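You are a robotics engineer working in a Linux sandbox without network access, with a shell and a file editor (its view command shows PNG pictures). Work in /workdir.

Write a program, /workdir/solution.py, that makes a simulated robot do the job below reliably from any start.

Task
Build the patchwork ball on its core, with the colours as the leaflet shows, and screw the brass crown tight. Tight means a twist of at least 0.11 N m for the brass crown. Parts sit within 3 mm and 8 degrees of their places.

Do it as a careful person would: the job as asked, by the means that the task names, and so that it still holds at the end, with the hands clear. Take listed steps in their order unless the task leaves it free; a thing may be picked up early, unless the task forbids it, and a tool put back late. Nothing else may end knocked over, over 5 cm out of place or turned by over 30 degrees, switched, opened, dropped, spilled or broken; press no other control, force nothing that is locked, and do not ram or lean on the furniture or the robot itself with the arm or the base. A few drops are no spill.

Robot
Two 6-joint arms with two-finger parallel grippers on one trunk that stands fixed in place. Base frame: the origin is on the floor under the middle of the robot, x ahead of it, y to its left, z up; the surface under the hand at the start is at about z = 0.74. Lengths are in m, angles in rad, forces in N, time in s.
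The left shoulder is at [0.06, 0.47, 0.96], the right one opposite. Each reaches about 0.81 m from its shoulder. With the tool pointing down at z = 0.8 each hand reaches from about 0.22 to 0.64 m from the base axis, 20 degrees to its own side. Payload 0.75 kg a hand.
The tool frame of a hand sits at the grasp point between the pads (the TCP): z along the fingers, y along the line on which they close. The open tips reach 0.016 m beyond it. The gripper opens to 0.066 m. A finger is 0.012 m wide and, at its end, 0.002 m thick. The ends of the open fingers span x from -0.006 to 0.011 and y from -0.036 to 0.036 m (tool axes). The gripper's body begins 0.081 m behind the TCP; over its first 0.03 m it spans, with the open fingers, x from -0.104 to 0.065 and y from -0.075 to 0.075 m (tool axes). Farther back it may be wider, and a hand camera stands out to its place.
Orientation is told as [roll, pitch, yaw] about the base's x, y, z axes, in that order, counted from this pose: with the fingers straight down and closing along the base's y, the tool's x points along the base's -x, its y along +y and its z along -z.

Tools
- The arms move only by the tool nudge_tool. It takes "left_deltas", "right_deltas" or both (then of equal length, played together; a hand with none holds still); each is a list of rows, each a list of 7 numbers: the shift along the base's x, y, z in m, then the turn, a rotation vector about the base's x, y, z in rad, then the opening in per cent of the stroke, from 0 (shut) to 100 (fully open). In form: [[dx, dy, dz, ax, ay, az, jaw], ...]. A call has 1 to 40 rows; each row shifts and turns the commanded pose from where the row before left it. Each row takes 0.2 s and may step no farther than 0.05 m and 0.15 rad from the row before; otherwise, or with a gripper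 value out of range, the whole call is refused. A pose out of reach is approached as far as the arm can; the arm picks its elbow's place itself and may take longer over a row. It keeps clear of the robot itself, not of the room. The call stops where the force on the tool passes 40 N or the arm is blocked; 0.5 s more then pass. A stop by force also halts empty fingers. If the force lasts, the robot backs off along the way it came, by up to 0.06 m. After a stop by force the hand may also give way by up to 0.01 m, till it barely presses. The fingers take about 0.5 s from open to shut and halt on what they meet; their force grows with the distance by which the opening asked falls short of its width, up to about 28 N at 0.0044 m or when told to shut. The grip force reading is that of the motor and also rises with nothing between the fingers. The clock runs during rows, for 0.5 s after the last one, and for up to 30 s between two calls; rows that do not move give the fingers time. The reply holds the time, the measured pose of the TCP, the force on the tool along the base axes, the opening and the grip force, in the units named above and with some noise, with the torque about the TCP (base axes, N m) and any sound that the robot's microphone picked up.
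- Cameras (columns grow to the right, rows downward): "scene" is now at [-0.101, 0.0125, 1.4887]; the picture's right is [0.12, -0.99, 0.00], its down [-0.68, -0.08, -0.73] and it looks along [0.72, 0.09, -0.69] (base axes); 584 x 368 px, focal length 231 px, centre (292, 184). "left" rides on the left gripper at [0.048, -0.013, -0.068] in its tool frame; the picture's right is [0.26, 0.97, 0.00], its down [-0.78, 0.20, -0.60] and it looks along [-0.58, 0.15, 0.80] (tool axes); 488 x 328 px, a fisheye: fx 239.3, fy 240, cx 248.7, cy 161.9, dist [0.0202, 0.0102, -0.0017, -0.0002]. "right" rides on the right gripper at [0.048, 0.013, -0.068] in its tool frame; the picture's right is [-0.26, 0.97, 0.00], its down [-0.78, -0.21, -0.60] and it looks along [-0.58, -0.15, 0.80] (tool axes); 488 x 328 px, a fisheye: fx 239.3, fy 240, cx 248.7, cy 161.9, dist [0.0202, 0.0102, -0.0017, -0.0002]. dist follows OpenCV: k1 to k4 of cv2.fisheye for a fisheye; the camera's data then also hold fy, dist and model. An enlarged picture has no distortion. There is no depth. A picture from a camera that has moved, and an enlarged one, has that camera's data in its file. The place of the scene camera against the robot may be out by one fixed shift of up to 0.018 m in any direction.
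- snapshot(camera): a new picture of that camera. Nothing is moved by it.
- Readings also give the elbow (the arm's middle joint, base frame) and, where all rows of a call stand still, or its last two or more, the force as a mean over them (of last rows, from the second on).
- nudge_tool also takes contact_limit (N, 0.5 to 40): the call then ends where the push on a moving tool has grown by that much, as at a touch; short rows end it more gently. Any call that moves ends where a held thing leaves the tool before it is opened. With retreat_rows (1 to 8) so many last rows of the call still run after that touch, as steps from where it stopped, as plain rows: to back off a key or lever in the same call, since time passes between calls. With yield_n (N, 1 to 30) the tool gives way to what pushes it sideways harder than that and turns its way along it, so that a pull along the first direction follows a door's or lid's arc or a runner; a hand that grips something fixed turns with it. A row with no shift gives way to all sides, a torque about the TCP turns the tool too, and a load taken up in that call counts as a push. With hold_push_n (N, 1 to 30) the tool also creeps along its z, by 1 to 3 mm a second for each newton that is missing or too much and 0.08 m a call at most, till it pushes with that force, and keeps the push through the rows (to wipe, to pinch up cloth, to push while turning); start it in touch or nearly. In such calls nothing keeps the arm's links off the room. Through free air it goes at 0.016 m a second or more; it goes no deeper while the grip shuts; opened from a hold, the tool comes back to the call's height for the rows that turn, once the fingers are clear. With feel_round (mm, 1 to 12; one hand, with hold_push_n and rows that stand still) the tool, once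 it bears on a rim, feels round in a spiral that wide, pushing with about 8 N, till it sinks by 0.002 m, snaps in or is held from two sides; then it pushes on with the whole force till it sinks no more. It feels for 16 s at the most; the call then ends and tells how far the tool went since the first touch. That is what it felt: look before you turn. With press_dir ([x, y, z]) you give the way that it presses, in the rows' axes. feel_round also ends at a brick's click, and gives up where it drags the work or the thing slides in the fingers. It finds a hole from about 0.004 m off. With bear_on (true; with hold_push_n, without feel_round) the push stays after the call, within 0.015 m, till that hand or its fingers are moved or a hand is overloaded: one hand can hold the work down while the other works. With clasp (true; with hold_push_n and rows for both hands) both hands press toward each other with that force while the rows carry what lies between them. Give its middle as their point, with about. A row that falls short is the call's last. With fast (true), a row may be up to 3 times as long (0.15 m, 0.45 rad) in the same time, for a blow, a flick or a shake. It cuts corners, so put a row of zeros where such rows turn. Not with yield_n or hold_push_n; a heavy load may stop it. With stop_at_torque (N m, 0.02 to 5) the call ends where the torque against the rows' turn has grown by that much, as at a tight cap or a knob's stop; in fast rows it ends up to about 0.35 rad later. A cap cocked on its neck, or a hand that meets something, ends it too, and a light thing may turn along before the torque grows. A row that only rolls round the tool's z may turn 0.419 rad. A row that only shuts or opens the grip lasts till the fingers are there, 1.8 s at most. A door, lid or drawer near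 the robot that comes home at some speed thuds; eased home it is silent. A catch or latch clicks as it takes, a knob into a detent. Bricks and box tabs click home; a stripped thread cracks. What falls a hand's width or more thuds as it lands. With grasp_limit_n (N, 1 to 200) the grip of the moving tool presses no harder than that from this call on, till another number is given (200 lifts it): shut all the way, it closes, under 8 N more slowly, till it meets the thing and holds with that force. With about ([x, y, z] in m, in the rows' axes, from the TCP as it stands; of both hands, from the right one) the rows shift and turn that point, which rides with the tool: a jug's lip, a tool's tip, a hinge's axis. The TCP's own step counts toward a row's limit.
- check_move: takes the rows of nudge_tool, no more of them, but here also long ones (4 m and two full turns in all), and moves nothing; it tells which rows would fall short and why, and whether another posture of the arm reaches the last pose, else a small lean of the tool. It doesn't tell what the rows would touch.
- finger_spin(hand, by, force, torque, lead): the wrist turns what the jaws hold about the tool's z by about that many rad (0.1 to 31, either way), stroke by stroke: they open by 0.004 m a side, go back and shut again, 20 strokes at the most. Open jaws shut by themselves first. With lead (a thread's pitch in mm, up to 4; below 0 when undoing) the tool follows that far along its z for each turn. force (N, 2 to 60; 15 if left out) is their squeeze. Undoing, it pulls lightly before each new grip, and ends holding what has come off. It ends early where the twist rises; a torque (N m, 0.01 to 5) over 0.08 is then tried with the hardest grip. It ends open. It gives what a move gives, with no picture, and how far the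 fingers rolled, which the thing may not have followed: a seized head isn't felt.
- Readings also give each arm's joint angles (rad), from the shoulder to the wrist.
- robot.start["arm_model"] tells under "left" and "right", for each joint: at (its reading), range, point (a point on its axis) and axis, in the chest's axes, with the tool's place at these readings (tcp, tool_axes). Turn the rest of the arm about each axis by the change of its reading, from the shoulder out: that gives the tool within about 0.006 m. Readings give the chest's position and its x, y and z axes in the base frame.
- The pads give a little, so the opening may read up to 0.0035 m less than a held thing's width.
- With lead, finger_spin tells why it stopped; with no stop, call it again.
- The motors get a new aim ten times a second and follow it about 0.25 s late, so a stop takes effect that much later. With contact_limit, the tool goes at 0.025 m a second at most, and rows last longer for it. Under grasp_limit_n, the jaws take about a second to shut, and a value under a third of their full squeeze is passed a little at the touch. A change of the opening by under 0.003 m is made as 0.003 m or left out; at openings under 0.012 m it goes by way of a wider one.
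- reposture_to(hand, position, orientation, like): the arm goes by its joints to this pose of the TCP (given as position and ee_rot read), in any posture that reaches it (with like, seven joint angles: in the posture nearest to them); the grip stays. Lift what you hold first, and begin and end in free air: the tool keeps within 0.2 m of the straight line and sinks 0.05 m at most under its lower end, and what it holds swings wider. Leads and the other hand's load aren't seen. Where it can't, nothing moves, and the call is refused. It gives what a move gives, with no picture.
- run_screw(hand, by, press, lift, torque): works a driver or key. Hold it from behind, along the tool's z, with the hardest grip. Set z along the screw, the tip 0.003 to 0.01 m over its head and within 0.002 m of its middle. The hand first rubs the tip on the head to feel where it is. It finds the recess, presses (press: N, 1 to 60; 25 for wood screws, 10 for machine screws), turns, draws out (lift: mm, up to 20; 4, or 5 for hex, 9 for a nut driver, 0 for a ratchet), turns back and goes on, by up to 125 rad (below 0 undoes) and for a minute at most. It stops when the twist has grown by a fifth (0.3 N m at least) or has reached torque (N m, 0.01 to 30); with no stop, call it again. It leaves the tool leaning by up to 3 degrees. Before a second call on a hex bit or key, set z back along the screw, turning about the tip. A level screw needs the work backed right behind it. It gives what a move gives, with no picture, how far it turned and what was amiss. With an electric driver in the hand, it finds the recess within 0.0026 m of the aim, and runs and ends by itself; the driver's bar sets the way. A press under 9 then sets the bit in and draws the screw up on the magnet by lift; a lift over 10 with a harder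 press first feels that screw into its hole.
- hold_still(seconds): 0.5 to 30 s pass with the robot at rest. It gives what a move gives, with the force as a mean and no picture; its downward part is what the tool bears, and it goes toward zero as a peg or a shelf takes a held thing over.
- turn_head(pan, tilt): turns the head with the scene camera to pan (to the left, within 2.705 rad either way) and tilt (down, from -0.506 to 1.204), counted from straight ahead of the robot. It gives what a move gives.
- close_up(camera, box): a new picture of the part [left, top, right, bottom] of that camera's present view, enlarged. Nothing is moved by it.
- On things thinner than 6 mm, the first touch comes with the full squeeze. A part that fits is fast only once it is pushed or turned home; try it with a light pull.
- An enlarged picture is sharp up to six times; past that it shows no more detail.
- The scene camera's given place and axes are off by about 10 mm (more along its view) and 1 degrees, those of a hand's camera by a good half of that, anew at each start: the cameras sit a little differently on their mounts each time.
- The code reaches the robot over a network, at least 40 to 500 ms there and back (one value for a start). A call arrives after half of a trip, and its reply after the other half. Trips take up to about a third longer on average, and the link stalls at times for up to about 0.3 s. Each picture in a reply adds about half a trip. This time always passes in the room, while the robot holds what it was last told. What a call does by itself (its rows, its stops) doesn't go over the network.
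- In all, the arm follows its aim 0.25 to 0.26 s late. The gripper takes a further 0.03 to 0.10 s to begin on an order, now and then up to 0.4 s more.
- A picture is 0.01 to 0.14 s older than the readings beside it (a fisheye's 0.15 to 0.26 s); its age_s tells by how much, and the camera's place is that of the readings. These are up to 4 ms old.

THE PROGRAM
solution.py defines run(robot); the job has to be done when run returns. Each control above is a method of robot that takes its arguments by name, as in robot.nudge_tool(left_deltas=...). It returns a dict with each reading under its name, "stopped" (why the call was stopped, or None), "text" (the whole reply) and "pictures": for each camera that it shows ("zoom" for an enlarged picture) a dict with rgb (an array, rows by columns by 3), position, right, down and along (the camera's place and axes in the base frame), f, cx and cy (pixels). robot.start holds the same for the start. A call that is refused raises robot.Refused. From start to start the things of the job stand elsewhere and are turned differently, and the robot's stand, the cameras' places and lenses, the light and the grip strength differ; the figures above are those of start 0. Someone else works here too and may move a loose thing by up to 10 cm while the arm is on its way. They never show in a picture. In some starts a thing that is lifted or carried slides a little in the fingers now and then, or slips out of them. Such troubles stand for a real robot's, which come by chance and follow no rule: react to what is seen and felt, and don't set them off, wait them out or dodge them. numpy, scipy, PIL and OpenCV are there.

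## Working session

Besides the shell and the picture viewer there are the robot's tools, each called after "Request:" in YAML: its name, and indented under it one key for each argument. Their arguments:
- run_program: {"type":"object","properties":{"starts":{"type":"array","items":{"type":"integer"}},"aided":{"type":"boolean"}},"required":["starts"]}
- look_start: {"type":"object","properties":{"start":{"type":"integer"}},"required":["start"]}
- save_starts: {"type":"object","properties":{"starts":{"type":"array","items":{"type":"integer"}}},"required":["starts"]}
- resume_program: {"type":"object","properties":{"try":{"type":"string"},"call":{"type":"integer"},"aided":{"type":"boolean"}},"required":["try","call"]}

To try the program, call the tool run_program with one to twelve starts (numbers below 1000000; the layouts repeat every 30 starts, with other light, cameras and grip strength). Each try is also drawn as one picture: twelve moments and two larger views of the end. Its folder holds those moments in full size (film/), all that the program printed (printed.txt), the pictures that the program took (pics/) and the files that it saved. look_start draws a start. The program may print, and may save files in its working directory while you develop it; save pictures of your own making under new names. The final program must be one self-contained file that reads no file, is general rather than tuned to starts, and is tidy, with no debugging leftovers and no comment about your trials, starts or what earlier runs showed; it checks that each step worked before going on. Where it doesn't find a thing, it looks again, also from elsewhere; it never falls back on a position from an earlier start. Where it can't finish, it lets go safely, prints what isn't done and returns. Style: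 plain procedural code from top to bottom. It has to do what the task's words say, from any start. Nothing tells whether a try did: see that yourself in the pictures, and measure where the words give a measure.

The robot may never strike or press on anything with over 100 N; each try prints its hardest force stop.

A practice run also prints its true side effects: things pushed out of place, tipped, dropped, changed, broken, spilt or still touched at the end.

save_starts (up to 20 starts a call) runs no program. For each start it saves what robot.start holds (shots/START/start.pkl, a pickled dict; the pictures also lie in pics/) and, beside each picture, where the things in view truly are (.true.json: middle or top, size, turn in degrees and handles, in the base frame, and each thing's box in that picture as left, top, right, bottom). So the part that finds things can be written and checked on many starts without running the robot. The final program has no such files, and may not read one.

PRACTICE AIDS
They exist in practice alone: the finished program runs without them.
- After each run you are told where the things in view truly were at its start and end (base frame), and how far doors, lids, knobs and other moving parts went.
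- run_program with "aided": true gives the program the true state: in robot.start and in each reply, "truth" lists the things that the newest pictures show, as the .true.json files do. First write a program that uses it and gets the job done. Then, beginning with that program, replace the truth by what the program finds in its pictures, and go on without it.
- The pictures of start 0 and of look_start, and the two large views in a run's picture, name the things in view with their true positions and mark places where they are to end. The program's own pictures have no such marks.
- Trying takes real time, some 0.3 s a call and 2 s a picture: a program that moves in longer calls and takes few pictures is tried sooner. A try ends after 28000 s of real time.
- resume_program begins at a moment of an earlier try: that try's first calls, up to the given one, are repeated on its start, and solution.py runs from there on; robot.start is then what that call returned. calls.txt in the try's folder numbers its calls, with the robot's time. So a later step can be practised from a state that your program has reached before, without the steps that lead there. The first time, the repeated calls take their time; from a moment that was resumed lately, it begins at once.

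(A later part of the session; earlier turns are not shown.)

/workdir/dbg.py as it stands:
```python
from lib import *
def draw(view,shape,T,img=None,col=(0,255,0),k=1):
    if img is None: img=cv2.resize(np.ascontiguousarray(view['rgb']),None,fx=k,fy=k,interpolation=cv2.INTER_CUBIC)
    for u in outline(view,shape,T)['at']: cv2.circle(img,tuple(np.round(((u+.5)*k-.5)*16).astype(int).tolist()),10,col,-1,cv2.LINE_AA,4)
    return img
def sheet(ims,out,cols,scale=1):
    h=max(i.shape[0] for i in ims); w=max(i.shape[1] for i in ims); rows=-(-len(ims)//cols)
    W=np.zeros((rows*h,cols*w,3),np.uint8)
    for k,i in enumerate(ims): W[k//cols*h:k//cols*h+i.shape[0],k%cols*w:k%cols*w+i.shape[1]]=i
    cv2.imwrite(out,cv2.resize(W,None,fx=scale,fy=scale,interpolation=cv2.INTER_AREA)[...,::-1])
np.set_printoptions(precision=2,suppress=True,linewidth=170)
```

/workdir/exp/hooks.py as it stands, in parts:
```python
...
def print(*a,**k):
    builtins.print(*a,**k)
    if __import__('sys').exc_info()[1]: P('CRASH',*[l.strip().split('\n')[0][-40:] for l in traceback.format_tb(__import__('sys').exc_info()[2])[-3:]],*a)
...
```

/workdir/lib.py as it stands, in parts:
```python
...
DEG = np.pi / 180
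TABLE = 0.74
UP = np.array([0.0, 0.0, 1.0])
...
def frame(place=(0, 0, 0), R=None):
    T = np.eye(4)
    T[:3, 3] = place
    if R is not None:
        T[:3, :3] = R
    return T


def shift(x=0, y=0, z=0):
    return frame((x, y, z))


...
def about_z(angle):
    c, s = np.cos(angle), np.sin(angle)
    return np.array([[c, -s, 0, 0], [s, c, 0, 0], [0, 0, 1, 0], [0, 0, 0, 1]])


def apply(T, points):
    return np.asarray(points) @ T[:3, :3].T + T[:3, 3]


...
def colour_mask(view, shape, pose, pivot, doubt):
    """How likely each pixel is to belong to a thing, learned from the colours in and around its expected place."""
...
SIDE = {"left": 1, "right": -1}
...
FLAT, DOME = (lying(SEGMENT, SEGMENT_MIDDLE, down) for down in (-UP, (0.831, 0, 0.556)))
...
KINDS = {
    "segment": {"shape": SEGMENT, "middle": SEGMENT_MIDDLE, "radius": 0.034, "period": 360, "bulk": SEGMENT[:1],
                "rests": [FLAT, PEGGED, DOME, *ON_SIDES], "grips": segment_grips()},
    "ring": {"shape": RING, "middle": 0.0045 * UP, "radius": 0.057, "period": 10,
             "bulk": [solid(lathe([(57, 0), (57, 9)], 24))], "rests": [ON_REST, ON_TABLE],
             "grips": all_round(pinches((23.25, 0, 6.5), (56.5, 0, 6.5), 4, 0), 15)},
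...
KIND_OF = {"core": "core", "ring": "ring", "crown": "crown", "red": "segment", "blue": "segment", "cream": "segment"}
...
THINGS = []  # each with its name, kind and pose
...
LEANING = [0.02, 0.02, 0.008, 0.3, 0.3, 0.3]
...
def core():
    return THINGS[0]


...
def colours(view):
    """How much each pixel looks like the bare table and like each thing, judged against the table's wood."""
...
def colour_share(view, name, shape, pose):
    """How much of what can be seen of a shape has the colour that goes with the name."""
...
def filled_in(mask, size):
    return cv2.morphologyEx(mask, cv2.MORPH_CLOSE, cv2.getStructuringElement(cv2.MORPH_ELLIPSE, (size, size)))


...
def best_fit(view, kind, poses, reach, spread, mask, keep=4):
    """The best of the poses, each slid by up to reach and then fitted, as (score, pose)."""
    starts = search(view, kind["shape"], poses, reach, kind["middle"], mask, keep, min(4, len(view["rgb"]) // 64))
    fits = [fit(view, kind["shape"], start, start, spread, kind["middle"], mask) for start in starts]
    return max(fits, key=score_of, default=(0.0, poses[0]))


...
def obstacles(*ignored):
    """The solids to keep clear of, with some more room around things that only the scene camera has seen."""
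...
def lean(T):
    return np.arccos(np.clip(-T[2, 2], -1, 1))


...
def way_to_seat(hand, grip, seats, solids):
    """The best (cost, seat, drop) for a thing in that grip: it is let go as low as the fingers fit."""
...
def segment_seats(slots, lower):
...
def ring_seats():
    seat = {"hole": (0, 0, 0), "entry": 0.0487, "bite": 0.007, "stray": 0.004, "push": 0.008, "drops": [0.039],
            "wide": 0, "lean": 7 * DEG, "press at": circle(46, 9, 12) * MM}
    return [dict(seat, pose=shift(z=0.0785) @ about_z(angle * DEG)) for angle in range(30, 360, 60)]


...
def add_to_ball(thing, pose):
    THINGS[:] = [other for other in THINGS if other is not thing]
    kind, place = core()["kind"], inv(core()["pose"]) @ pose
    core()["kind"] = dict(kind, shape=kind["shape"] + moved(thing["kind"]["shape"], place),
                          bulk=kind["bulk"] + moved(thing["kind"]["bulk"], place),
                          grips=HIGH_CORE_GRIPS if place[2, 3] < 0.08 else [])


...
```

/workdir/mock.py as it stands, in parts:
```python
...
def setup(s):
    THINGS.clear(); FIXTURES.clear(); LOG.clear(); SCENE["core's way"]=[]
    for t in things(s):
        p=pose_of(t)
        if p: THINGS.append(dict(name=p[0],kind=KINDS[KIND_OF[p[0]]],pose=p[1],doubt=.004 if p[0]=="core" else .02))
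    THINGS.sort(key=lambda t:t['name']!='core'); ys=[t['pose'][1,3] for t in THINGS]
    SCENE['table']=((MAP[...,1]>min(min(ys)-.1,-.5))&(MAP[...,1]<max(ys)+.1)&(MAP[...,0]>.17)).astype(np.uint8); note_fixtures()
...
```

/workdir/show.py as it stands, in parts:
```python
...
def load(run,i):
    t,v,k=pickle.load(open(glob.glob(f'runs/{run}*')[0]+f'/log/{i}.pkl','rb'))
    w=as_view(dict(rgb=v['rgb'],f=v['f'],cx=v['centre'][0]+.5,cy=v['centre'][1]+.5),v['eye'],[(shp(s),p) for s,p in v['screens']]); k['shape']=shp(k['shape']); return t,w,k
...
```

```bash
cd /workdir; cat show.py; grep -n "~~\|PULL\|pulled" runs/059_start79/log.txt | cut -c1-170; echo; sed -n '/fit_part cream/,$p' runs/059_start83/log.txt | awk '$1>=385 && $1<=470' | cut -c1-190; ls runs/059_start83 runs/059_start83/film; ls runs/059_start83/pics | tail -5
```

```text
from dbg import *; import pickle,sys,glob,lib
def shp(s):
    if isinstance(s,str): return getattr(lib,s)
    if isinstance(s,tuple): return CORE+[p for n,T in s[1] for p in moved(getattr(lib,n),T)]
    return s
def load(run,i):
    t,v,k=pickle.load(open(glob.glob(f'runs/{run}*')[0]+f'/log/{i}.pkl','rb'))
    w=as_view(dict(rgb=v['rgb'],f=v['f'],cx=v['centre'][0]+.5,cy=v['centre'][1]+.5),v['eye'],[(shp(s),p) for s,p in v['screens']]); k['shape']=shp(k['shape']); return t,w,k
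if __name__=='__main__':
    ims=[]
    for i in eval(sys.argv[2]):
        t,v,k=load(sys.argv[1],i); im=draw(v,k['shape'],k['T']) if len(sys.argv)<6 else v['rgb'].copy(); cv2.putText(im,f'{i} {t} {k["score"]:.2f}',(4,20),0,.7,(255,255,0),2); ims.append(im)
    sheet(ims,'pics/a.png',int(sys.argv[3]),float(sys.argv[4]))
25:  53   95   ~~ moved red ball segment [0.432, 0.01, 0.761] [0.392, 0.032, 0.761] 103.0 0 hand 0.37
26:  54  100   ~~ moved red ball segment [0.392, 0.032, 0.761] [0.372, 0.041, 0.762] 103.0 1 hand 0.09
30:  54  100  PULL to [424.  48.]
32:  55  100    ~~ moved red ball segment [0.372, 0.041, 0.762] [0.358, 0.049, 0.761] 99.0 0 hand 0.10
36:  68  122   ~~ moved ball core stand [0.575, 0.05, 0.81] [0.418, 0.061, 0.81] -173.0 0 hand 0.16
37:  68  122   ~~ moved red ball segment [0.358, 0.049, 0.761] [0.343, 0.044, 0.761] 123.0 0 hand 0.24
39:  72  133  pulled [421.2  57.8]
40:  72  133  PULL to [296.   0.]
45:  81  151   ~~ moved ball core stand [0.417, 0.06, 0.81] [0.296, -0.005, 0.81] -174.0 0 hand 0.14
46:  81  151   ~~ moved red ball segment [0.342, 0.044, 0.761] [0.232, 0.036, 0.761] 89.0 0 hand 0.19
48:  85  161  pulled [296.   -9.6]

 386  792  #81 INSPECT [-1.3 -0.3  0.6  0.8 -0.3  0. ] | TRUE gold  r 1 az -6 z 83 yaw 3 tilt 0
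 386  792  CHECKPOINT 8
 386  792  ===== fit_part blue
 386  792  TAKE blue left at [332.  178.5 759.1] lean 1 cost 0.5 q [-0.8  0.5  1.9  0.   0.7  1.8]
 389  804   #82 look_at n3 0.64 [1.  1.1 0.1] [-0.1  0.3 -0.4] err [0.1 5.6 2.2] lean 1
 391  807   settle [ 0.7 -0.7  0.8] 0 [ 0.7 -0.7  0.8] 0.4
 393  809  grip True w 44.2/44.6
 395  811  #83 look_in_hand n1 0.64 [-0.3 -1.3 -1.4] [ 0.  -0.3 -0.1] err [-0.2  5.1  2.2] lean 1
 395  811  THREAD
 397  818   #84 check_core n1 0.69 [-0.1 -1.2  0.1] [-0.1 -0.   0.2] err [2.8 2.8 0.1] lean 1
 399  820   #85 look_in_hand n1 0.63 [ 0.1 -0.   0. ] [-0.   0.2  0.1] err [3.3 3.2 1.6] lean 1
 403  831   stirred -1.7,0.2|13(4) 0.2,0.7|7(2) -0.1,0.6|4(1) 0.2,1.1|1(2)
 404  831   #86 look_in_hand n1 0.63 [ 0.1 -0.  -0.1] [-0.1  0.2 -0.2] err [3.6 2.6 2.2] lean 1
 405  834   stirred 0.2,1.0|4(2) -0.7,0.1|-0(1)
 405  834  threaded (0, 30)
 408  837  #87 INSPECT [-0.8 -0.2  5.   0.5  0.5  0.3] | TRUE blue  r 33 az 1 z 109 yaw 0 tilt 0
 408  837  CHECKPOINT 9
 408  837  ===== fit_part blue
 408  837  TAKE blue right at [ 480.7 -405.4  755.6] lean 1 cost 0.5 q [ 0.2  0.6  1.7 -0.   0.8  1.2]
 411  845   #88 look_at n3 0.63 [-3.4  6.2  5.2] [ 0.4 -1.4  0.7] err [7.2 4.9 3.8] lean 1
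 413  848   settle [-0.1 -0.5  0.3] 0 [-0.1 -0.5  0.3] 0.7
 415  850  grip True w 44.1/44.6
 417  852  #89 look_in_hand n1 0.63 [ 0.5 -0.  -2. ] [0.8 0.4 0.5] err [6.5 5.7 5.7] lean 1
 417  852  THREAD
 420  862   #90 check_core n1 0.61 [1.1 2.2 0.5] [-0.1 -0.1  0.3] err [3.9 4.9 0.5] lean 2
 422  864   #91 look_in_hand n1 0.64 [ 0.1  0.2 -0.3] [-0.1 -0.2  0. ] err [4.2 4.9 1. ] lean 1
 426  875   stirred 0.6,-0.5|13(3) -0.5,-0.7|6(2) -0.2,0.1|4(1) 0.8,-0.6|0(1)
 427  875   #92 look_in_hand n1 0.63 [ 0.1  0.1 -0.2] [ 0.1 -0.  -0.1] err [4.2 4.2 1.2] lean 2
 428  878   stirred 0.9,-0.7|3(1) 0.5,0.2|1(3)
 428  878  threaded (180, 31)
 431  881  #93 INSPECT [ 0.1  0.4  0.9 -0.3 -0.   0.3] | TRUE blue  r 32 az -1 z 109 yaw 0 tilt 0
 431  881  CHECKPOINT 10
 431  881  ===== fit_part cream
 431  881  TAKE cream left at [679.4 115.8 758.2] lean 44 cost 0.8 q [-0.5  1.1  0.9  0.3  0.4 -0.4]
 434  891   #94 look_at n3 0.63 [-0.7  0.1  1.4] [ 0.9 -0.4  0.5] err [-1.3  6.8  2.6] lean 44
 437  895   settle [ 0.9  2.8 -2.9] 1 [-0.2  1.1 -0.3] 0.6
 439  898  grip True w 39.3/41.2
 441  900  #95 look_in_hand n1 0.67 [ 0.1  1.9 -1.1] [ -2.4  -3.  -12.5] err [-0.7  7.5  2.2] lean 43
 441  900  THREAD
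 443  907   #96 check_core n1 0.66 [ 0.8  1.4 -0.6] [ 0.  -0.1  0.1] err [ 4.8  6.2 -0.6] lean 43
 445  909   #97 look_in_hand n1 0.68 [ 0.4  0.1 -0.1] [ 0.1 -0.2 -0.3] err [5.2 5.9 0.2] lean 42
 448  914   !! nudge_tool [('stopped', 'stopped in row 5 (left hand): the held thing left the tool; the commanded pose is now the measured one')]
 448  916   stirred -0.6,0.6|13(3) -1.1,-0.4|7(3) -0.9,-4.1|11(0)
 449  916   #98 look_in_hand n1 0.22 [ 7.2 -2.9 -5.5] [3.9 3.  0.9] err [ 0.9 14.3 15.1] lean 43
 449  916   #99 look_in_hand n44 0.22 [10.7  1.3 -6.1] [-0.2  1.5  2.3] err [ 6.2 14.8 14.2] lean 43
 450  916   !! nudge_tool [('stopped', 'stopped in row 5 (left hand): the held thing left the tool; the commanded pose is now the measured one')]
 450  919  threaded (-120, 40)
 453  921  #100 INSPECT None | TRUE cream r 39 az 10 z 135 yaw 8 tilt 24
 455  924  #101 INSPECT None | TRUE cream r 39 az 10 z 135 yaw 8 tilt 24
 457  929  #102 INSPECT [-1.8 -0.7 38.9 -0.4  1.2  8.4] | TRUE cream r 39 az 10 z 135 yaw 8 tilt 24
 457  929  PRESS
 464  952   stirred -1.4,-2.8|49(-4) 0.4,-3.1|43(0) 1.3,-2.6|36(3) 0.3,0.3|27(4) 0.0,-0.4|19(3) 0.1,1.0|9(3) -0.5,2.1|0(1)
 468  957  #103 INSPECT None | TRUE cream r 42 az 8 z 131 yaw 0 tilt 37
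 470  964  #104 INSPECT None | TRUE cream r 42 az 8 z 131 yaw 0 tilt 37
 470  964  MAKE WAY
 470  964   TAKE cream right at [694.1 -99.6 760.1] lean 50 cost 2.1 q [ 0.5  1.2  0.8  0.4  0.3 -0.5]
runs/059_start83:
calls.txt
film
film.png
log
log.txt
pics
printed.txt
solution.py
state1.pkl
state10.pkl
state11.pkl
state2.pkl
state3.pkl
state4.pkl
state5.pkl
state6.pkl
state7.pkl
state8.pkl
state9.pkl
survey11.pkl
survey513.pkl
survey515.pkl
survey517.pkl
survey519.pkl
survey521.pkl
survey524.pkl
survey526.pkl
survey528.pkl
survey530.pkl
survey538.pkl

runs/059_start83/film:
00_0s.png
01_57s.png
02_89s.png
03_133s.png
04_196s.png
05_251s.png
06_347s.png
07_433s.png
08_607s.png
09_834s.png
10_929s.png
11_1082s.png
588_zoom.png
589_zoom.json
589_zoom.png
590_zoom.json
590_zoom.png
```

View /workdir/runs/059_start83/film.png

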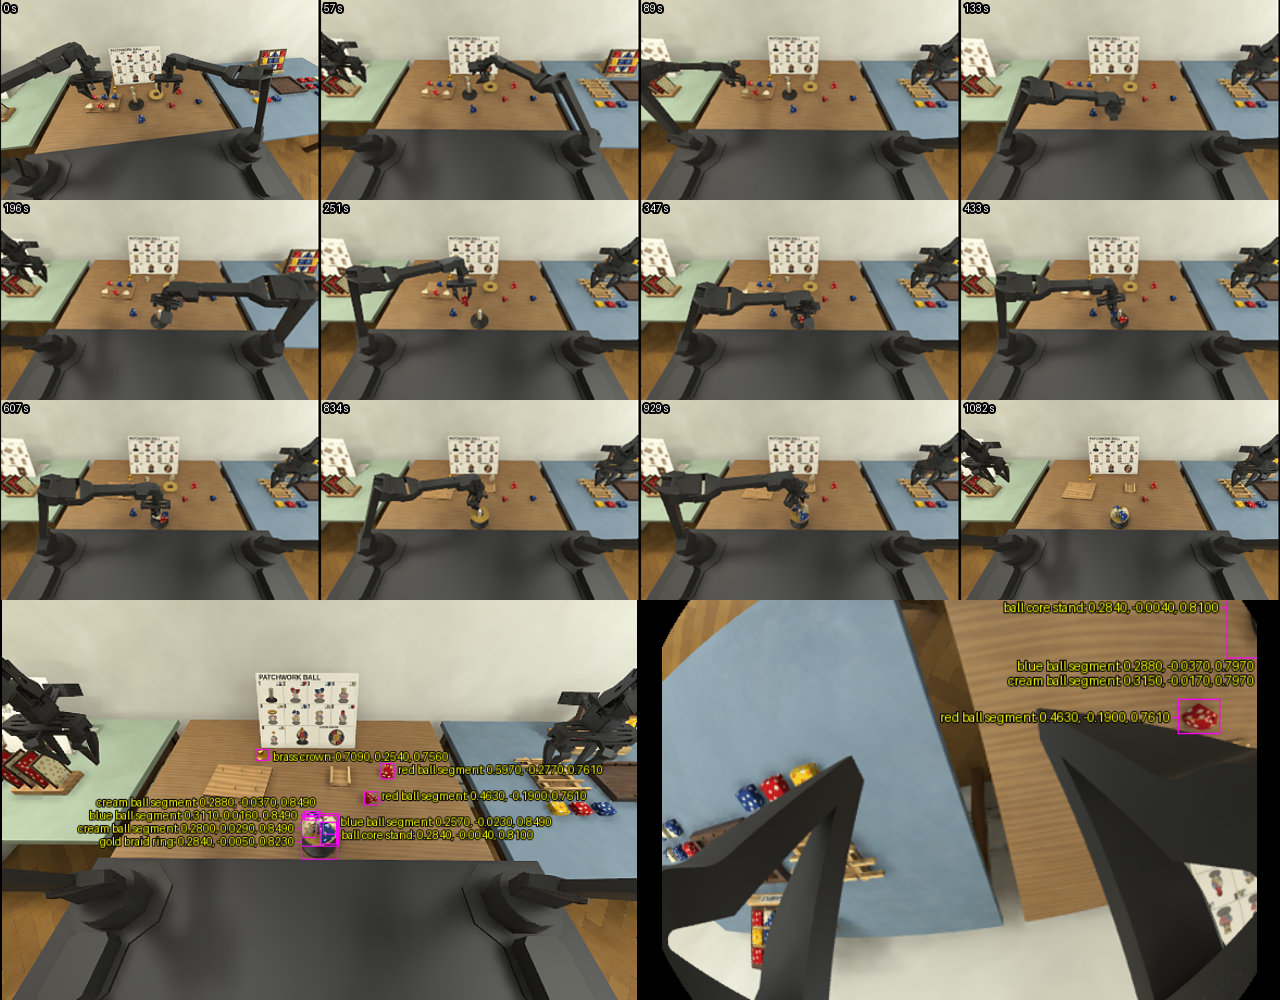

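```bash
cd /workdir; export OMP_NUM_THREADS=1; python3 show.py 059_start87 "[77,78,79,80,81]" 3 0.62 && cp pics/a.png pics/b1.png;  python3 show.py 059_start83 "[97,98,100,101,102,103,104,110,111]" 3 0.55 && cp pics/a.png pics/b2.png; python3 show.py 059_start67 "[107,108,109]" 3 0.62 && cp pics/a.png pics/b3.png; cat dbg.py
```

```text
from lib import *
def draw(view,shape,T,img=None,col=(0,255,0),k=1):
    if img is None: img=cv2.resize(np.ascontiguousarray(view['rgb']),None,fx=k,fy=k,interpolation=cv2.INTER_CUBIC)
    for u in outline(view,shape,T)['at']: cv2.circle(img,tuple(np.round(((u+.5)*k-.5)*16).astype(int).tolist()),10,col,-1,cv2.LINE_AA,4)
    return img
def sheet(ims,out,cols,scale=1):
    h=max(i.shape[0] for i in ims); w=max(i.shape[1] for i in ims); rows=-(-len(ims)//cols)
    W=np.zeros((rows*h,cols*w,3),np.uint8)
    for k,i in enumerate(ims): W[k//cols*h:k//cols*h+i.shape[0],k%cols*w:k%cols*w+i.shape[1]]=i
    cv2.imwrite(out,cv2.resize(W,None,fx=scale,fy=scale,interpolation=cv2.INTER_AREA)[...,::-1])
np.set_printoptions(precision=2,suppress=True,linewidth=170)
```

View /workdir/pics/b1.png

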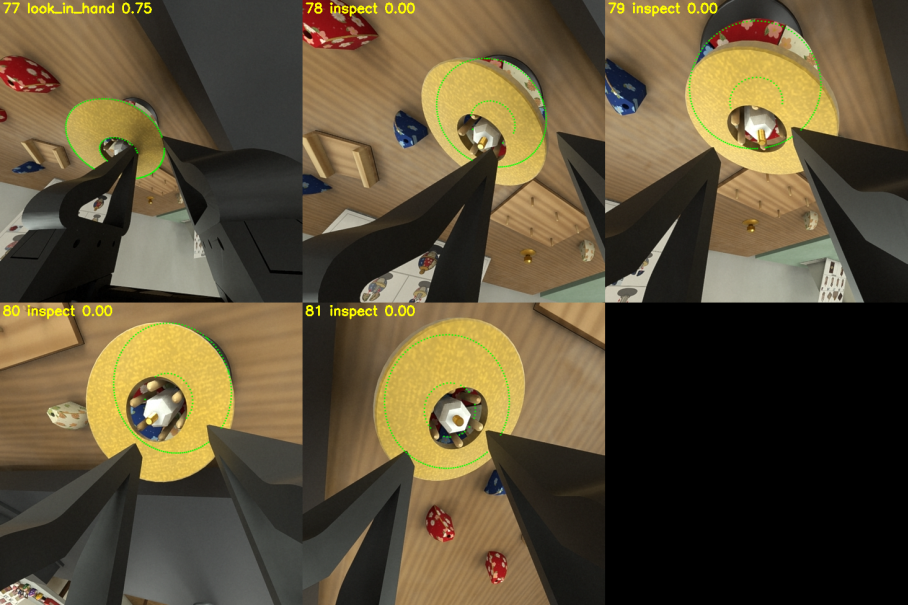

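View /workdir/pics/b2.png

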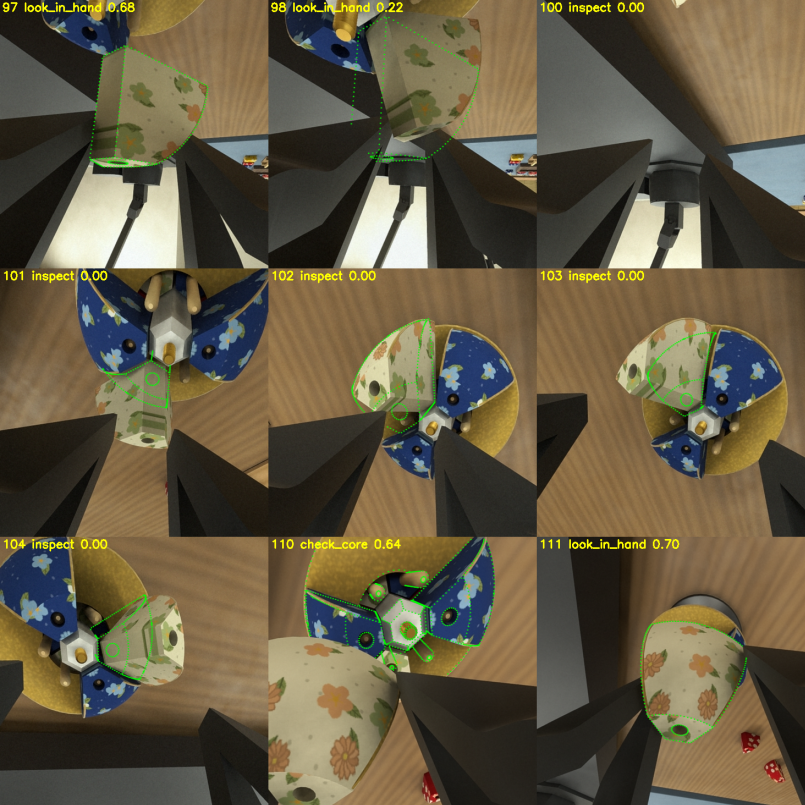

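View /workdir/pics/b3.png

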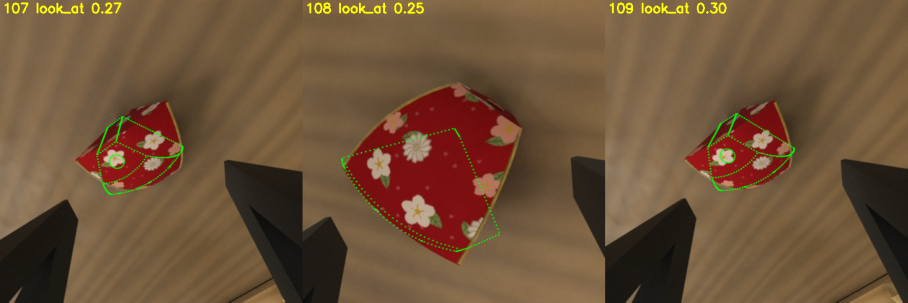

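```bash
cd /workdir; export OMP_NUM_THREADS=1; python3 - <<'EOF'
import pickle,glob
v,tr=pickle.load(open('runs/059_start67/survey437.pkl','rb'))
print([ (t['centre'],t['yaw'],t['tilt']) for t in tr if 'red' in t['name'] and t['centre'][0]>.4])
for d in sorted(glob.glob('runs/055_*')+glob.glob('runs/059_*')):
    L=open(d+'/log.txt').read().splitlines()
    mv=[l for l in L if '~~' in l]
    first=next((l for l in mv if 'PULL' not in l and not ('core' in l and any('PULL' in x for x in L[max(0,L.index(l)-8):L.index(l)]))),None)
    print(d[5:],'|',first and ' '.join(first.split())[:120])
    for i,l in enumerate(L):
        if 'left the tool' in l and 'left the tool' not in ''.join(L[i-4:i]):
            j=max(k for k in range(i) if 'TAKE' in L[k]); print('      SLIP',' '.join(L[j].split()[:14]),'|',L[i].split()[1],'| prev:',' '.join(L[i-1].split()[2:5]),l.split('stopped in')[1][:8])
EOF
```

```text
[([0.516, -0.172, 0.762], 122.0, 90)]
055_start14 | None
055_start16 | 171 389 ~~ moved cream ball segment [0.467, 0.172, 0.773] [0.464, 0.174, 0.773] 180.0 177 hand 0.09
055_start18 | 497 1058 ~~ moved ball core stand [0.273, -0.014, 0.81] [0.27, -0.017, 0.811] -135.0 1 hand 0.10
055_start20 | 12 8 ~~ moved ball core stand [0.641, 0.135, 0.81] [0.642, 0.141, 0.81] 175.0 0 hand 0.60
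      SLIP 654 1252 TAKE red right at [ 643. -285. 758.3] lean 8 cost 0.8 | 1268 | prev: THREAD  row 10 
055_start21 | 556 1126 ~~ moved ball core stand [0.304, -0.007, 0.81] [0.306, -0.003, 0.811] 167.0 1 hand 0.09
055_start22 | 554 1133 ~~ moved ball core stand [0.284, -0.005, 0.81] [0.278, -0.005, 0.81] 147.0 0 hand 0.09
055_start26 | 16 30 ~~ moved ball core stand [0.567, 0.035, 0.81] [0.534, 0.075, 0.81] 24.0 0 hand 0.13
055_start28 | 182 376 ~~ moved cream ball segment [0.487, 0.187, 0.773] [0.483, 0.188, 0.773] -176.0 177 hand 0.13
      SLIP 470 940 TAKE red right at [ 345.1 -236. 758.4] lean 0 cost 0.8 | 979 | prev: ^^ yaws -1  row 13 
055_start32 | 546 1135 ~~ moved ball core stand [0.304, -0.004, 0.81] [0.308, -0.004, 0.811] -20.0 1 hand 0.09
055_start33 | 335 770 ~~ moved blue ball segment [0.672, -0.069, 0.761] [0.671, -0.104, 0.761] -6.0 0 hand 0.08
      SLIP 224 519 TAKE cream left at [397.9 304.8 778.9] lean 12 cost 0.2 q | 533 | prev: grip True w  row 6 (
      SLIP 417 960 TAKE cream left at [435.6 463.1 758.6] lean 37 cost 1.0 q | 968 | prev: settle [-0.1 0.5  row 1 (
      SLIP 487 1106 TAKE red left at [566.4 37.4 757. ] lean 34 cost 0.8 | 1126 | prev: THREAD  row 15 
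      SLIP 554 1241 TAKE crown left at [661.1 61.9 752.5] lean 47 cost 0.0 q | 1259 | prev: grip True w  row 8 (
059_start60 | 534 1123 ~~ moved ball core stand [0.297, -0.009, 0.81] [0.293, -0.005, 0.811] 7.0 1 hand 0.09
059_start61 | 168 294 ~~ moved ball core stand [0.318, 0.004, 0.81] [0.374, 0.03, 0.81] 124.0 0 hand 0.17
059_start65 | None
059_start67 | None
      SLIP 420 921 TAKE red right at [ 619.5 -435.5 757.2] lean 1 cost 0.8 | 935 | prev: THREAD  row 9 (
059_start69 | 244 478 ~~ moved cream ball segment [0.481, 0.227, 0.773] [0.478, 0.229, 0.773] 178.0 177 hand 0.09
      SLIP 441 897 TAKE cream right at [ 693.1 -238.9 756.4] lean 35 cost 0.5 | 916 | prev: grip True w  row 4 (
059_start71 | 565 1166 ~~ moved ball core stand [0.279, -0.001, 0.81] [0.276, 0.001, 0.81] 101.0 0 hand 0.09
059_start73 | 553 1286 ~~ moved ball core stand [0.292, -0.004, 0.81] [0.295, -0.006, 0.81] 114.0 0 hand 0.09
059_start77 | 554 1172 ~~ moved ball core stand [0.288, 0.001, 0.81] [0.283, 0.003, 0.811] -17.0 1 hand 0.09
      SLIP 427 891 TAKE red right at [ 530.4 -374.5 758.2] lean 0 cost 0.8 | 907 | prev: THREAD  row 13 
059_start79 | 53 95 ~~ moved red ball segment [0.432, 0.01, 0.761] [0.392, 0.032, 0.761] 103.0 0 hand 0.37
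059_start83 | None
      SLIP 431 881 TAKE cream left at [679.4 115.8 758.2] lean 44 cost 0.8 q | 914 | prev: #97 look_in_hand n1  row 5 (
059_start84 | None
059_start87 | None
```

```bash
cd /workdir; sed -n 1,40p mock.py; for s in 73 69 77; do echo "-- $s"; grep -n -B7 -A5 "threaded None\|INSPECT None" runs/059_start$s/log.txt | cut -d- -f2- | cut -c1-175 | head -30; done
```

```text
# kinematic dry run of the planner on the true layouts
import sys,time,lib; from lib import *; from truth import things
np.set_printoptions(precision=2,suppress=True,linewidth=170)
def pose_of(t):
    k=t['name'].split()[-1]; c=np.array(t['centre'])
    if k=='segment':
        T=frame(c)@about_z(t['yaw']*DEG); return t['name'].split()[0],(T@about_x(np.pi) if t['tilt']>90 else T)@shift(-.0333,0,-.021)
    if k=='ring': return k,frame([*c[:2],.764])
    if k=='crown': return k,frame([*c[:2],.74])
    if k=='stand': return 'core',frame([*c[:2],.74])@about_z(t['yaw']*DEG)
LOG=[]
def pick_up(robot,thing,hand,grip):
    T=thing['pose']@grip['pose']; LOG.append('%s%s%d%s'%(thing['name'][:3],hand[0].upper(),lean(T)/DEG,'*'*(grip['cost']>1)))
    thing.update(grip=grip,pose=None); ARM[hand]['load']=thing; return True
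def set_down(robot,hand,stances):
    thing=ARM[hand].pop('load'); pose=plan_setting_down(hand,thing,stances); del thing['grip']
    if thing['kind'] is KINDS['segment'] and abs(stances[0][2,1])>.5: pose=shift(z=-.001)@pose
    elif stances[0][2,2]<0: pose=shift(*apply(pose,SEGMENT_MIDDLE)[:2])@about_z(np.arctan2(pose[1,1],pose[0,1])-np.pi/2-(np.arctan2(DOME[1,1],DOME[0,1])-np.pi/2))@DOME
    elif thing['kind'] is KINDS['segment']: pose=shift(*apply(pose,SEGMENT_MIDDLE)[:2])@about_z(np.arctan2(pose[1,1],pose[0,1])-np.pi/2)@FLAT
    else: pose=shift(z=-.001)@pose
    thing['pose']=pose; LOG[-1]='('+LOG[-1]+')'
def pull_core(robot,hand,grip,end):
    LOG.append('pull%s%d>%d,%d'%(hand[0].upper(),lean(core()['pose']@grip['pose'])/DEG,*end*100)); core()['pose']=shift(*end-core()['pose'][:2,3])@core()['pose']
def thread_on(robot,hand,seats):
    c,seat,drop=way_to_seat(hand,ARM[hand]['load']['grip'],seats,obstacles()); LOG[-1]+='/%d'%round(drop*1e3); return seat,drop
def fit_part(robot,name,seats,up=False):
    thing,hand,seat,drop=lib.bring_to_seat(robot,name,seats,up); ARM[hand].pop('load'); add_to_ball(thing,core()['pose']@seat['pose']); return seat
def find_all(robot,things,count=0):
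    if any(t['pose'] is None for t in things): raise RuntimeError('lost '+things[0]['name'])
def visit(robot,thing): thing['doubt']=.004; return True
def find_any(robot,things,suits=None): find_all(robot,things); return [t for t in things if t['pose'] is not None]
for f in (find_any,pick_up,set_down,pull_core,thread_on,fit_part,find_all,visit): setattr(lib,f.__name__,f)
def setup(s):
    THINGS.clear(); FIXTURES.clear(); LOG.clear(); SCENE["core's way"]=[]
    for t in things(s):
        p=pose_of(t)
        if p: THINGS.append(dict(name=p[0],kind=KINDS[KIND_OF[p[0]]],pose=p[1],doubt=.004 if p[0]=="core" else .02))
    THINGS.sort(key=lambda t:t['name']!='core'); ys=[t['pose'][1,3] for t in THINGS]
    SCENE['table']=((MAP[...,1]>min(min(ys)-.1,-.5))&(MAP[...,1]<max(ys)+.1)&(MAP[...,0]>.17)).astype(np.uint8); note_fixtures()
if __name__=='__main__':
-- 73
 170  379  ===== fit_part blue
 170  379  TAKE blue left at [502.  221.9 775.6] lean 11 cost 0.2 q [-0.6  0.6  1.6  0.1  0.8  2.7]
 172  388   #42 look_at n3 0.70 [-4.6  5.1 -0.2] [ 0.1  0.2 -0.4] err [-6.4  9.  -1.5] lean 11
 175  394   settle [2.1 0.5 0.5] 1 [-0.5 -1.4  0.1] 0.2
 177  397  grip True w 45.4/46.4
 179  399  #43 look_in_hand n1 0.72 [-0.5 -1.4 -0.7] [-2.2 -0.5  1.9] err [-6.8  9.8 -1.6] lean 11
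 179  399  THREAD
98: 179  399  threaded None
 179  399  SET DOWN
 184  410   #44 look_at n3 0.49 [-8.1 -5.3  0.5] [-1.1 -0.9  2.6] err [-13.6   2.9   4.9] lean 40
 184  410   any way ['0.49', '0.42', '0.60', '0.42', '0.43']
 184  410  TAKE blue left at [453.3 434.5 750.6] lean 23 cost 0.2 q [-0.3  0.5  1.9  0.6  0.8  2.2]
 186  414   #45 look_at n3 0.65 [1.1 1.2 3.2] [-3.5  1.  -0.7] err [-9.5  8.  -1.5] lean 23
-
 194  428   #47 check_core n1 0.69 [-0.2 -0.1 -0.6] [-0.1 -0.   0.3] err [-3.   6.3 -0.6] lean 44
 196  431   #48 look_in_hand n1 0.67 [ 0.2 -0.  -0.3] [-0.3 -0.2 -0.1] err [-1.   7.9  0.9] lean 45
 201  447   stirred 1.1,0.7|12(3) -0.9,0.2|9(4) -0.6,0.5|7(3) 0.6,0.8|2(3) 0.2,0.9|-1(3)
 202  447   #49 look_in_hand n1 0.67 [ 0.4  0.  -0.2] [-0.1  1.9  0.1] err [-1.5  8.   1.5] lean 45
 206  462   stirred 1.1,1.7|31(3) 1.8,1.7|21(5) 0.4,2.3|5(2) 0.4,1.4|3(6) 0.5,0.1|-2(4)
 206  462  threaded (-120, 50)
 209  465  colour 0.42
115: 209  465  #50 INSPECT None | TRUE blue  r 34 az 2 z 57 yaw 3 tilt 179
 211  470  #51 INSPECT [ 0.5  0.4  3.  -0.3  1.1  0.5] | TRUE blue  r 34 az 2 z 57 yaw 3 tilt 179
 211  470  CHECKPOINT 5
 211  470  ===== fit_part cream
 211  470  TAKE cream left at [438.1 118.6 777.5] lean 16 cost 0.2 q [-0.9  0.7  1.3  0.3  1.1  1.3]
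 213  476   #52 look_at n3 0.73 [-1.6  5.3  1.1] [ 0.2 -0.   0.2] err [-5.3  9.   1.6] lean 16
-- 69
 241  476   settle [-0.2  1.5 -1.8] 1 [ 0.4  1.6 -0.3] 0.3
 243  478  grip True w 45.5/46.4
 244  478  ~~ moved cream ball segment [0.481, 0.227, 0.773] [0.478, 0.229, 0.773] 178.0 177 hand 0.09
 245  481  #53 look_in_hand n1 0.71 [ 0.4  0.3 -0. ] [-0.  -1.  -0.6] err [-2.6  2.1 -0.7] lean 2
 245  481  THREAD
 247  486   #54 check_core n1 0.68 [ 0.1 -1.9  2.5] [-0.   0.1 -0.3] err [ 0.8 -0.   2.5] lean 2
 249  488   #55 look_in_hand n1 0.70 [-0.  -0.9  1.6] [3.  0.  0.1] err [ 0.6 -0.   2.2] lean 2
133: 249  488  threaded None
 249  488  SET DOWN
 254  500   #56 look_at n3 0.31 [-15.1   1.7  -1.2] [-1.3 -0.3  2.6] err [1.4 6.2 9.2] lean 8
 254  500   any way ['0.29', '0.31', '0.60', '0.42', '0.32']
 254  500  TAKE blue left at [311.2 175.5 756.2] lean 19 cost 0.2 q [-0.8  0.4  2.2 -0.7  0.3 -0.5]
 256  506   #57 look_at n3 0.68 [-0.9  0.1 -0.5] [ 0.5  0.1 -0.1] err [-3.5  2.8  0.4] lean 19
-
 443  906   #104 look_at n3 0.56 [-7.7  0.3  3.8] [ 0.6 -0.4 -0.4] err [-1.7  0.4  3.1] lean 35
 447  912   settle [-0.6 -2.   0. ] 2 [ 0.1 -1.4  0.2] 0.5
 449  916  grip True w 44.4/44.6
 450  916  !! nudge_tool [('stopped', 'stopped in row 4 (right hand): the held thing left the tool; the commanded pose is now the measured one')]
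 451  918  #105 look_in_hand n1 0.27 [-3.3  7.  -3.3] [-3.3 -1.3 -2.2] err [-4.7  5.1 28.1] lean 35
 451  918  #106 look_in_hand n44 0.34 [-3.7  4.3  1.5] [-36.5  -8.   -4.4] err [-4.1  8.1 25.1] lean 35
 451  918  THREAD
263: 453  929  threaded None
 461  934  found [('cream', [687, -255])]
 461  934  TAKE cream right at [ 687.9 -255.6  757.5] lean 35 cost 0.5 q [ 0.3  1.   1.1  0.   0.5 -0. ]
 463  943   #107 look_at n3 0.63 [-6.3 -0.8  3. ] [-0.1  0.2 -0.2] err [-2.5 -0.4  3.4] lean 34
 465  946   settle [-0.4 -1.5 -1.3] 0 [-0.4 -1.5 -1.3] 0.4
 467  949  grip True w 43.7/44.6
-- 77
 427  891  TAKE red right at [ 530.4 -374.5  758.2] lean 0 cost 0.8 q [0.2 0.7 1.5 0.  0.9 0.4]
 429  898   #103 look_at n3 0.59 [ 2.2  0.9 -1.2] [-0.5 -0.5 -1.4] err [-2.5  0.4 -0. ] lean 1
 432  903   settle [ 0.3 -1.5 -1.9] 1 [ 1.8 -0.7  0.8] 0.6
 434  905  grip True w 42.0/41.2
 436  907  #104 look_in_hand n1 0.61 [-0.3 -0.2  0.3] [2.2 0.2 1. ] err [-2.8  0.6 -0.2] lean 1
 436  907  THREAD
 437  907   !! nudge_tool [('stopped', 'stopped in row 13 (right hand): the held thing left the tool; the commanded pose is now the measured one'), ('heard', 'thud, thud')]
252: 437  912  threaded None
 437  912  TAKE red left at [459.9 464.8 756.5] lean 0 cost 0.8 q [-0.   0.5  1.9 -0.   0.7 -2.6]
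 440  920   #105 look_at n3 0.62 [ 0.   0.2 -0.3] [-0.1  0.1  0.1] err [-0.9  1.  -0.8] lean 0
 442  923   settle [0.9 0.3 0.4] 0 [0.9 0.3 0.4] 0.3
 444  926  grip True w 41.5/41.2
 446  928  #106 look_in_hand n1 0.62 [0.3 0.1 0.4] [ 1.3 -0.1 -0.1] err [-0.1  1.  -0.5] lean 1
```

```bash
cd /workdir; export OMP_NUM_THREADS=1; python3 - <<'EOF'
import glob,re,numpy as np,collections
num=lambda s:[float(x) for x in re.findall(r'-?\d+\.?\d*',s)]
stat=collections.defaultdict(list)
for d in sorted(glob.glob('runs/055_*')+glob.glob('runs/059_*')):
    L=open(d+'/log.txt').read().splitlines(); out=[]; k=0
    for i,l in enumerate(L):
        if 'TAKE' in l: name=l.split('TAKE')[1].split()[0]; cost=l.split('cost ')[1].split()[0]; ln=int(l.split('lean ')[1].split()[0]); k=0; st=0
        if 'stirred' in l: st=1
        if 'look_in_hand n1' in l:
            k+=1; b=re.findall(r'\[([^\]]*)\]',l); s,r=np.array(num(b[0])),np.array(num(b[1]))
            if k==2 and not st:
                stat[name in('ring','crown'),cost].append(np.linalg.norm(s))
                if np.linalg.norm(s)>.8 or np.linalg.norm(r)>1.8: out.append('%s/%s/%d:%s%s'%(name[:3],cost,ln,s,r))
        if 'left the tool' in l and 'left the tool' not in ''.join(L[i-4:i]): out.append('OUT %s/%s/%d'%(name[:3],cost,ln))
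    print(d[5:],*out)
for k in sorted(stat): print(k,len(stat[k]),np.median(stat[k]).round(2))
EOF
cat > t7.py <<'EOF'
from mock import *
setup(8); THINGS[:]=[core()]; core()['pose']=shift(.29,0,TABLE)@about_z(.3); seg={'name':'red','kind':KINDS['segment']}
for lower,slots in((1,range(6)),(0,(0,1,3,4))):
    for s in segment_seats(list(slots),lower): add_to_ball(seg,core()['pose']@s['pose'])
    if lower: add_to_ball({'kind':KINDS['ring']},core()['pose']@ring_seats()[0]['pose'])
res={}
for g in KINDS['segment']['grips']:
    if lean(FLAT@g['pose'])<25*DEG:
        for h in SIDE:
            c,seat,drop=way_to_seat(h,g,segment_seats((2,5),0),obstacles())
            k=(round(g['cost'],2),round(g['width']*1e3,1))
            if c<res.get(k,(9,))[0]: res[k]=(c,drop,lean(FLAT@g['pose'])/DEG)
for k in sorted(res): print(k,np.array(res[k])*[1,1e3,1])
EOF
python3 t7.py
```

```text
055_start14 red/0.2/16:[-0.2 -1.   1.7][ 3.8 -0.1  0.4] cre/0.2/17:[-0.4 -1.2  1.6][3.9 0.  1.2] rin/0.0/5:[ 0.4 -0.5 -1.2][ 0.1  0.2 -0.2] blu/0.3/1:[-1.   0.6  2.9][1.  1.2 1.7] cre/0.5/2:[ 0.5 -0.9  1. ][-4.3 -1.5 -0.1] red/0.8/2:[0.2 0.3 0.8][ 3.2 -0.2  0. ]
055_start16 red/0.2/2:[ 0.6 -1.4  2.4][ 4.3 -0.2 -1.4] rin/0.0/0:[ 1.4  0.6 -0.1][ 0.7 -2.1  0.2] red/0.8/0:[-1.1 -0.3  2.2][ 0.4  1.9 -1. ]
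055_start18 blu/0.3/0:[-0.3  1.   3.7][ 2.5 -0.2 -0.8]
055_start20 red/0.2/13:[ 0.4 -0.1 -0.7][0.1 0.7 0.1] blu/0.2/13:[ 0.5 -0.1 -0.7][ 0.1 -0.2 -0.1] cre/0.2/28:[0.1 0.  2.5][ 0.2  5.  -0.3] rin/0.0/1:[ 0.7 -0.4 -0.5][-0.1  0.4  0. ] OUT red/0.8/8
055_start21
055_start22 red/0.2/15:[ 0.6 -0.1 -1. ][0.3 0.8 0.1] cro/0.0/1:[ 0.  -0.2  2. ][ 1.   0.1 -3.3]
055_start26
055_start28 cre/0.2/26:[0.7 0.6 0.3][-1.3 -0.2  0.4] rin/0.0/0:[ 0.4  0.2 -0. ][0.2 2.1 0.2] blu/0.5/1:[ 0.3  0.3 -0.8][ 0.2 -0.2 -0. ] red/0.8/0:[-0.8 -0.7  1.4][-0.6  1.2 -1.4] OUT red/0.8/0
055_start32 red/0.2/17:[-0.3 -1.2  2. ][ 4.  -0.1  0.7] blu/0.2/4:[-0.5  1.   1.5][-3.3  0.  -0.9] cre/0.3/0:[ 3.7 -0.2  1. ][-2.4 -2.1 -3.4]
055_start33 red/0.2/16:[-0.2 -1.3  1.9][ 4.5 -0.2  0.5] blu/0.2/15:[0.2 0.3 0.8][-1.4  0.1  0.3] OUT cre/0.2/12 cre/0.2/41:[0.8 1.6 2.9][-5.2 -0.1  1.9] rin/0.0/0:[ 0.8  0.1 -0.1][-0.  -0.1 -0.3] OUT cre/1.0/37 red/0.8/1:[0.  0.8 2.7][ 9.1 -0.1  0.2] OUT red/0.8/34 OUT cro/0.0/47
059_start60 red/0.2/16:[0.8 0.5 0.5][-2.6  0.2  0.5] rin/0.0/0:[ 1.   0.2 -0.4][-0.1  1.3 -0.3]
059_start61
059_start65
059_start67 red/0.2/17:[-0.2 -0.6  0.8][ 1.9 -0.1  0.5] blu/0.2/3:[-0.4  0.3 -0.1][-1.1 -1.6 -0.3] red/0.8/0:[ 0.3  0.3 -0.7][ 0.5 -0.4 -0.1] OUT red/0.8/1
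059_start69 red/0.2/15:[ 0.5  0.7 -2.9][-2.4  2.1 -0.4] blu/0.2/16:[ 0.5 -0.8 -6.5][ 2.7  1.6 -0.3] blu/0.2/3:[-0.  -0.9  1.6][3.  0.  0.1] blu/0.2/19:[-2.1  1.2  0.8][-1.9  0.2 -3.8] OUT cre/0.5/35
059_start71 rin/0.0/5:[ 0.7  0.5 -0.8][-0.1  0.7  0.1] red/0.8/1:[-0.6 -0.6  1.4][-0.6  1.5 -1.3]
059_start73 red/0.8/1:[-0.8  0.5  1. ][0.8 1.4 1.4]
059_start77 red/0.2/18:[-0.3  0.9  1.4][-3.2  0.2 -1.1] cre/0.3/34:[-0.1  0.4  1.2][ 0.7 -0.6 -0. ] OUT red/0.8/0
059_start79 red/0.2/16:[-0.1 -1.1  1.9][ 3.8 -0.   0.1]
059_start83 rin/0.0/1:[ 0.7  0.3 -0.3][-0.5  0.3 -0.5] OUT cre/0.8/44
059_start84 blu/0.5/49:[-0.3  0.5  0.8][ 1.3 -0.7 -0. ] cro/0.0/1:[-0.4  0.1  1.3][0.2 1.  0. ]
059_start87
(False, '0.2') 127 0.24
(False, '0.3') 22 0.14
(False, '0.5') 50 0.17
(False, '0.6') 4 0.1
(False, '0.8') 40 0.14
(True, '0.0') 38 0.37
(0.64, np.float64(43.3)) [ 1.36 34.    0.  ]
(0.84, np.float64(41.2)) [ 1.12 28.    0.  ]
(1.04, np.float64(38.5)) [ 0.96 24.    0.  ]
(1.2, np.float64(35.9)) [ 0.8 20.   0. ]
(1.96, np.float64(53.6)) [ 0.68 16.    5.  ]
(2.04, np.float64(37.0)) [ 1.36 34.    0.  ]
(2.12, np.float64(52.7)) [ 0.61 12.   15.  ]
(2.14, np.float64(42.2)) [ 1.36 34.    0.  ]
(2.28, np.float64(51.5)) [ 0.56 14.    0.  ]
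(2.34, np.float64(39.9)) [ 1.12 28.    0.  ]
(2.44, np.float64(50.0)) [ 0.48 12.    0.  ]
(2.64, np.float64(47.6)) [ 0.48 12.    0.  ]
(2.84, np.float64(44.5)) [ 0.48 12.    0.  ]
(3.0, np.float64(41.5)) [ 0.48 12.    0.  ]
```

```bash
cd /workdir; export OMP_NUM_THREADS=1; python3 - <<'EOF'
import glob,re,collections
st=collections.Counter()
for d in sorted(glob.glob('runs/055_*')+glob.glob('runs/059_*')):
    if d.endswith('26'): continue
    L=open(d+'/log.txt').read().splitlines(); stage=0
    for l in L:
        if 'CHECKPOINT' in l: stage=int(l.split()[-1])
        if 'TAKE' in l: cost=l.split('cost ')[1].split()[0]; ln=int(l.split('lean ')[1].split()[0]); n=0
        if 'check_core' in l: n+=1
        if 'look_in_hand' in l: l2=int(l.split('lean ')[1])
        if 'threaded' in l and 'None' not in l and stage not in(7,):
            st['low' if stage<7 else 'up' if stage<12 else 'red' if stage<14 else 'crown',cost,'slant' if l2>25 else 'vert',min(n,3)]+=1
for k in sorted(st): print(k,st[k])
EOF
cat > t8.py <<'EOF'
from show import *; import time
DIRS=[np.array([np.sqrt(1-z*z)*np.cos(2.4*k),np.sqrt(1-z*z)*np.sin(2.4*k),z]) for k,z in enumerate(np.linspace(-.98,.98,48))]
def any_pose(view,kind,centres,mask,reach=.02):
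    Rs=[about_z(a*DEG)@frame(R=Rotation.align_vectors([-UP],[d])[0].as_matrix()) for d in DIRS for a in range(0,360,24)]
    return max((best_fit(view,kind,[frame(c)@R@frame(-kind['middle']) for R in Rs],reach,LEANING,mask,8) for c in centres),key=score_of)
ims=[]
for run,idx,name,dz in(('059_start67',[107,108,109],'red',[0]),('059_start83',[101,102,103,104],'cream',[.0,.025]),('059_start87',[78,79,80,81],'ring',[.02,.04])):
    for i in idx:
        t,v,k=load(run,i); kind=KINDS[KIND_OF[name]]; c=apply(k['guess'],kind['middle']); t0=time.time()
        m=filled_in(colours(v)[name],25); m2=colour_mask(v,kind['shape'],shift(z=dz[-1])@k['guess'],kind['middle'],.01)
        for mask in (m,m2):
            s,T=any_pose(v,kind,[c+z*UP for z in dz],mask); print(run,i,'%.2f'%s,apply(T,{'ring':(0,0,.0045)}.get(name,(.0333,0,.021)))*1e3,'tilt %.0f'%(np.arccos(T[2,2])/DEG),'share %.2f'%colour_share(v,name,kind['shape'],T),'%.1fs'%(time.time()-t0))
            im=draw(v,kind['shape'],T); im[...,2]=np.maximum(im[...,2],(mask*200).astype(np.uint8)); ims.append(im)
sheet(ims,'pics/a.png',6,.42)
EOF
python3 t8.py
```

```text
('crown', '0.0', 'vert', 1) 17
('low', '0.2', 'slant', 1) 6
('low', '0.2', 'slant', 2) 1
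('low', '0.2', 'vert', 1) 113
('low', '0.2', 'vert', 2) 5
('low', '0.2', 'vert', 3) 1
('red', '0.6', 'vert', 1) 1
('red', '0.8', 'vert', 1) 24
('red', '0.8', 'vert', 2) 10
('red', '0.8', 'vert', 3) 1
('up', '0.3', 'slant', 1) 1
('up', '0.3', 'vert', 1) 18
('up', '0.3', 'vert', 2) 3
('up', '0.5', 'slant', 1) 2
('up', '0.5', 'slant', 2) 1
('up', '0.5', 'vert', 1) 45
('up', '0.5', 'vert', 2) 2
('up', '0.6', 'slant', 1) 2
('up', '0.6', 'vert', 1) 1
('up', '0.8', 'slant', 1) 4
('up', '0.8', 'vert', 1) 1
059_start67 107 0.64 [ 512.56 -178.7   760.22] tilt 89 share 0.81 1.0s
059_start67 107 0.64 [ 512.69 -178.2   761.13] tilt 89 share 0.82 2.0s
059_start67 108 0.60 [ 512.1  -176.53  759.52] tilt 85 share 0.82 1.1s
059_start67 108 0.62 [ 512.35 -178.37  761.69] tilt 88 share 0.80 2.1s
059_start67 109 0.65 [ 512.5  -179.03  760.43] tilt 89 share 0.82 1.0s
059_start67 109 0.65 [ 512.64 -178.65  760.98] tilt 89 share 0.83 2.0s
059_start83 101 0.59 [297.1  -48.29 857.86] tilt 72 share 0.75 3.1s
059_start83 101 0.64 [297.6  -50.36 855.46] tilt 70 share 0.78 6.2s
059_start83 102 0.50 [301.3  -25.12 849.31] tilt 58 share 0.71 3.5s
059_start83 102 0.50 [302.39 -32.72 856.5 ] tilt 71 share 0.73 7.1s
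059_start83 103 0.57 [285.43 -37.05 879.96] tilt 101 share 0.79 3.4s
059_start83 103 0.59 [298.98 -39.94 870.19] tilt 43 share 0.77 6.9s
059_start83 104 0.52 [291.21 -35.8  851.98] tilt 69 share 0.75 3.3s
059_start83 104 0.48 [292.33 -45.65 849.15] tilt 67 share 0.75 6.6s
059_start87 78 0.67 [272.84   5.2  854.22] tilt 108 share 0.94 2.3s
059_start87 78 0.74 [293.08   1.86 862.77] tilt 157 share 0.86 4.5s
059_start87 79 0.72 [273.97  -3.52 852.4 ] tilt 103 share 0.94 2.3s
059_start87 79 0.75 [273.97  -3.5  852.39] tilt 103 share 0.94 4.5s
059_start87 80 0.81 [290.37   2.17 862.92] tilt 159 share 1.00 2.4s
059_start87 80 0.80 [290.41   2.22 863.  ] tilt 159 share 0.99 4.7s
059_start87 81 0.77 [274.02   9.72 858.79] tilt 137 share 1.00 2.5s
059_start87 81 0.77 [274.01   9.76 858.88] tilt 136 share 1.00 4.8s
```

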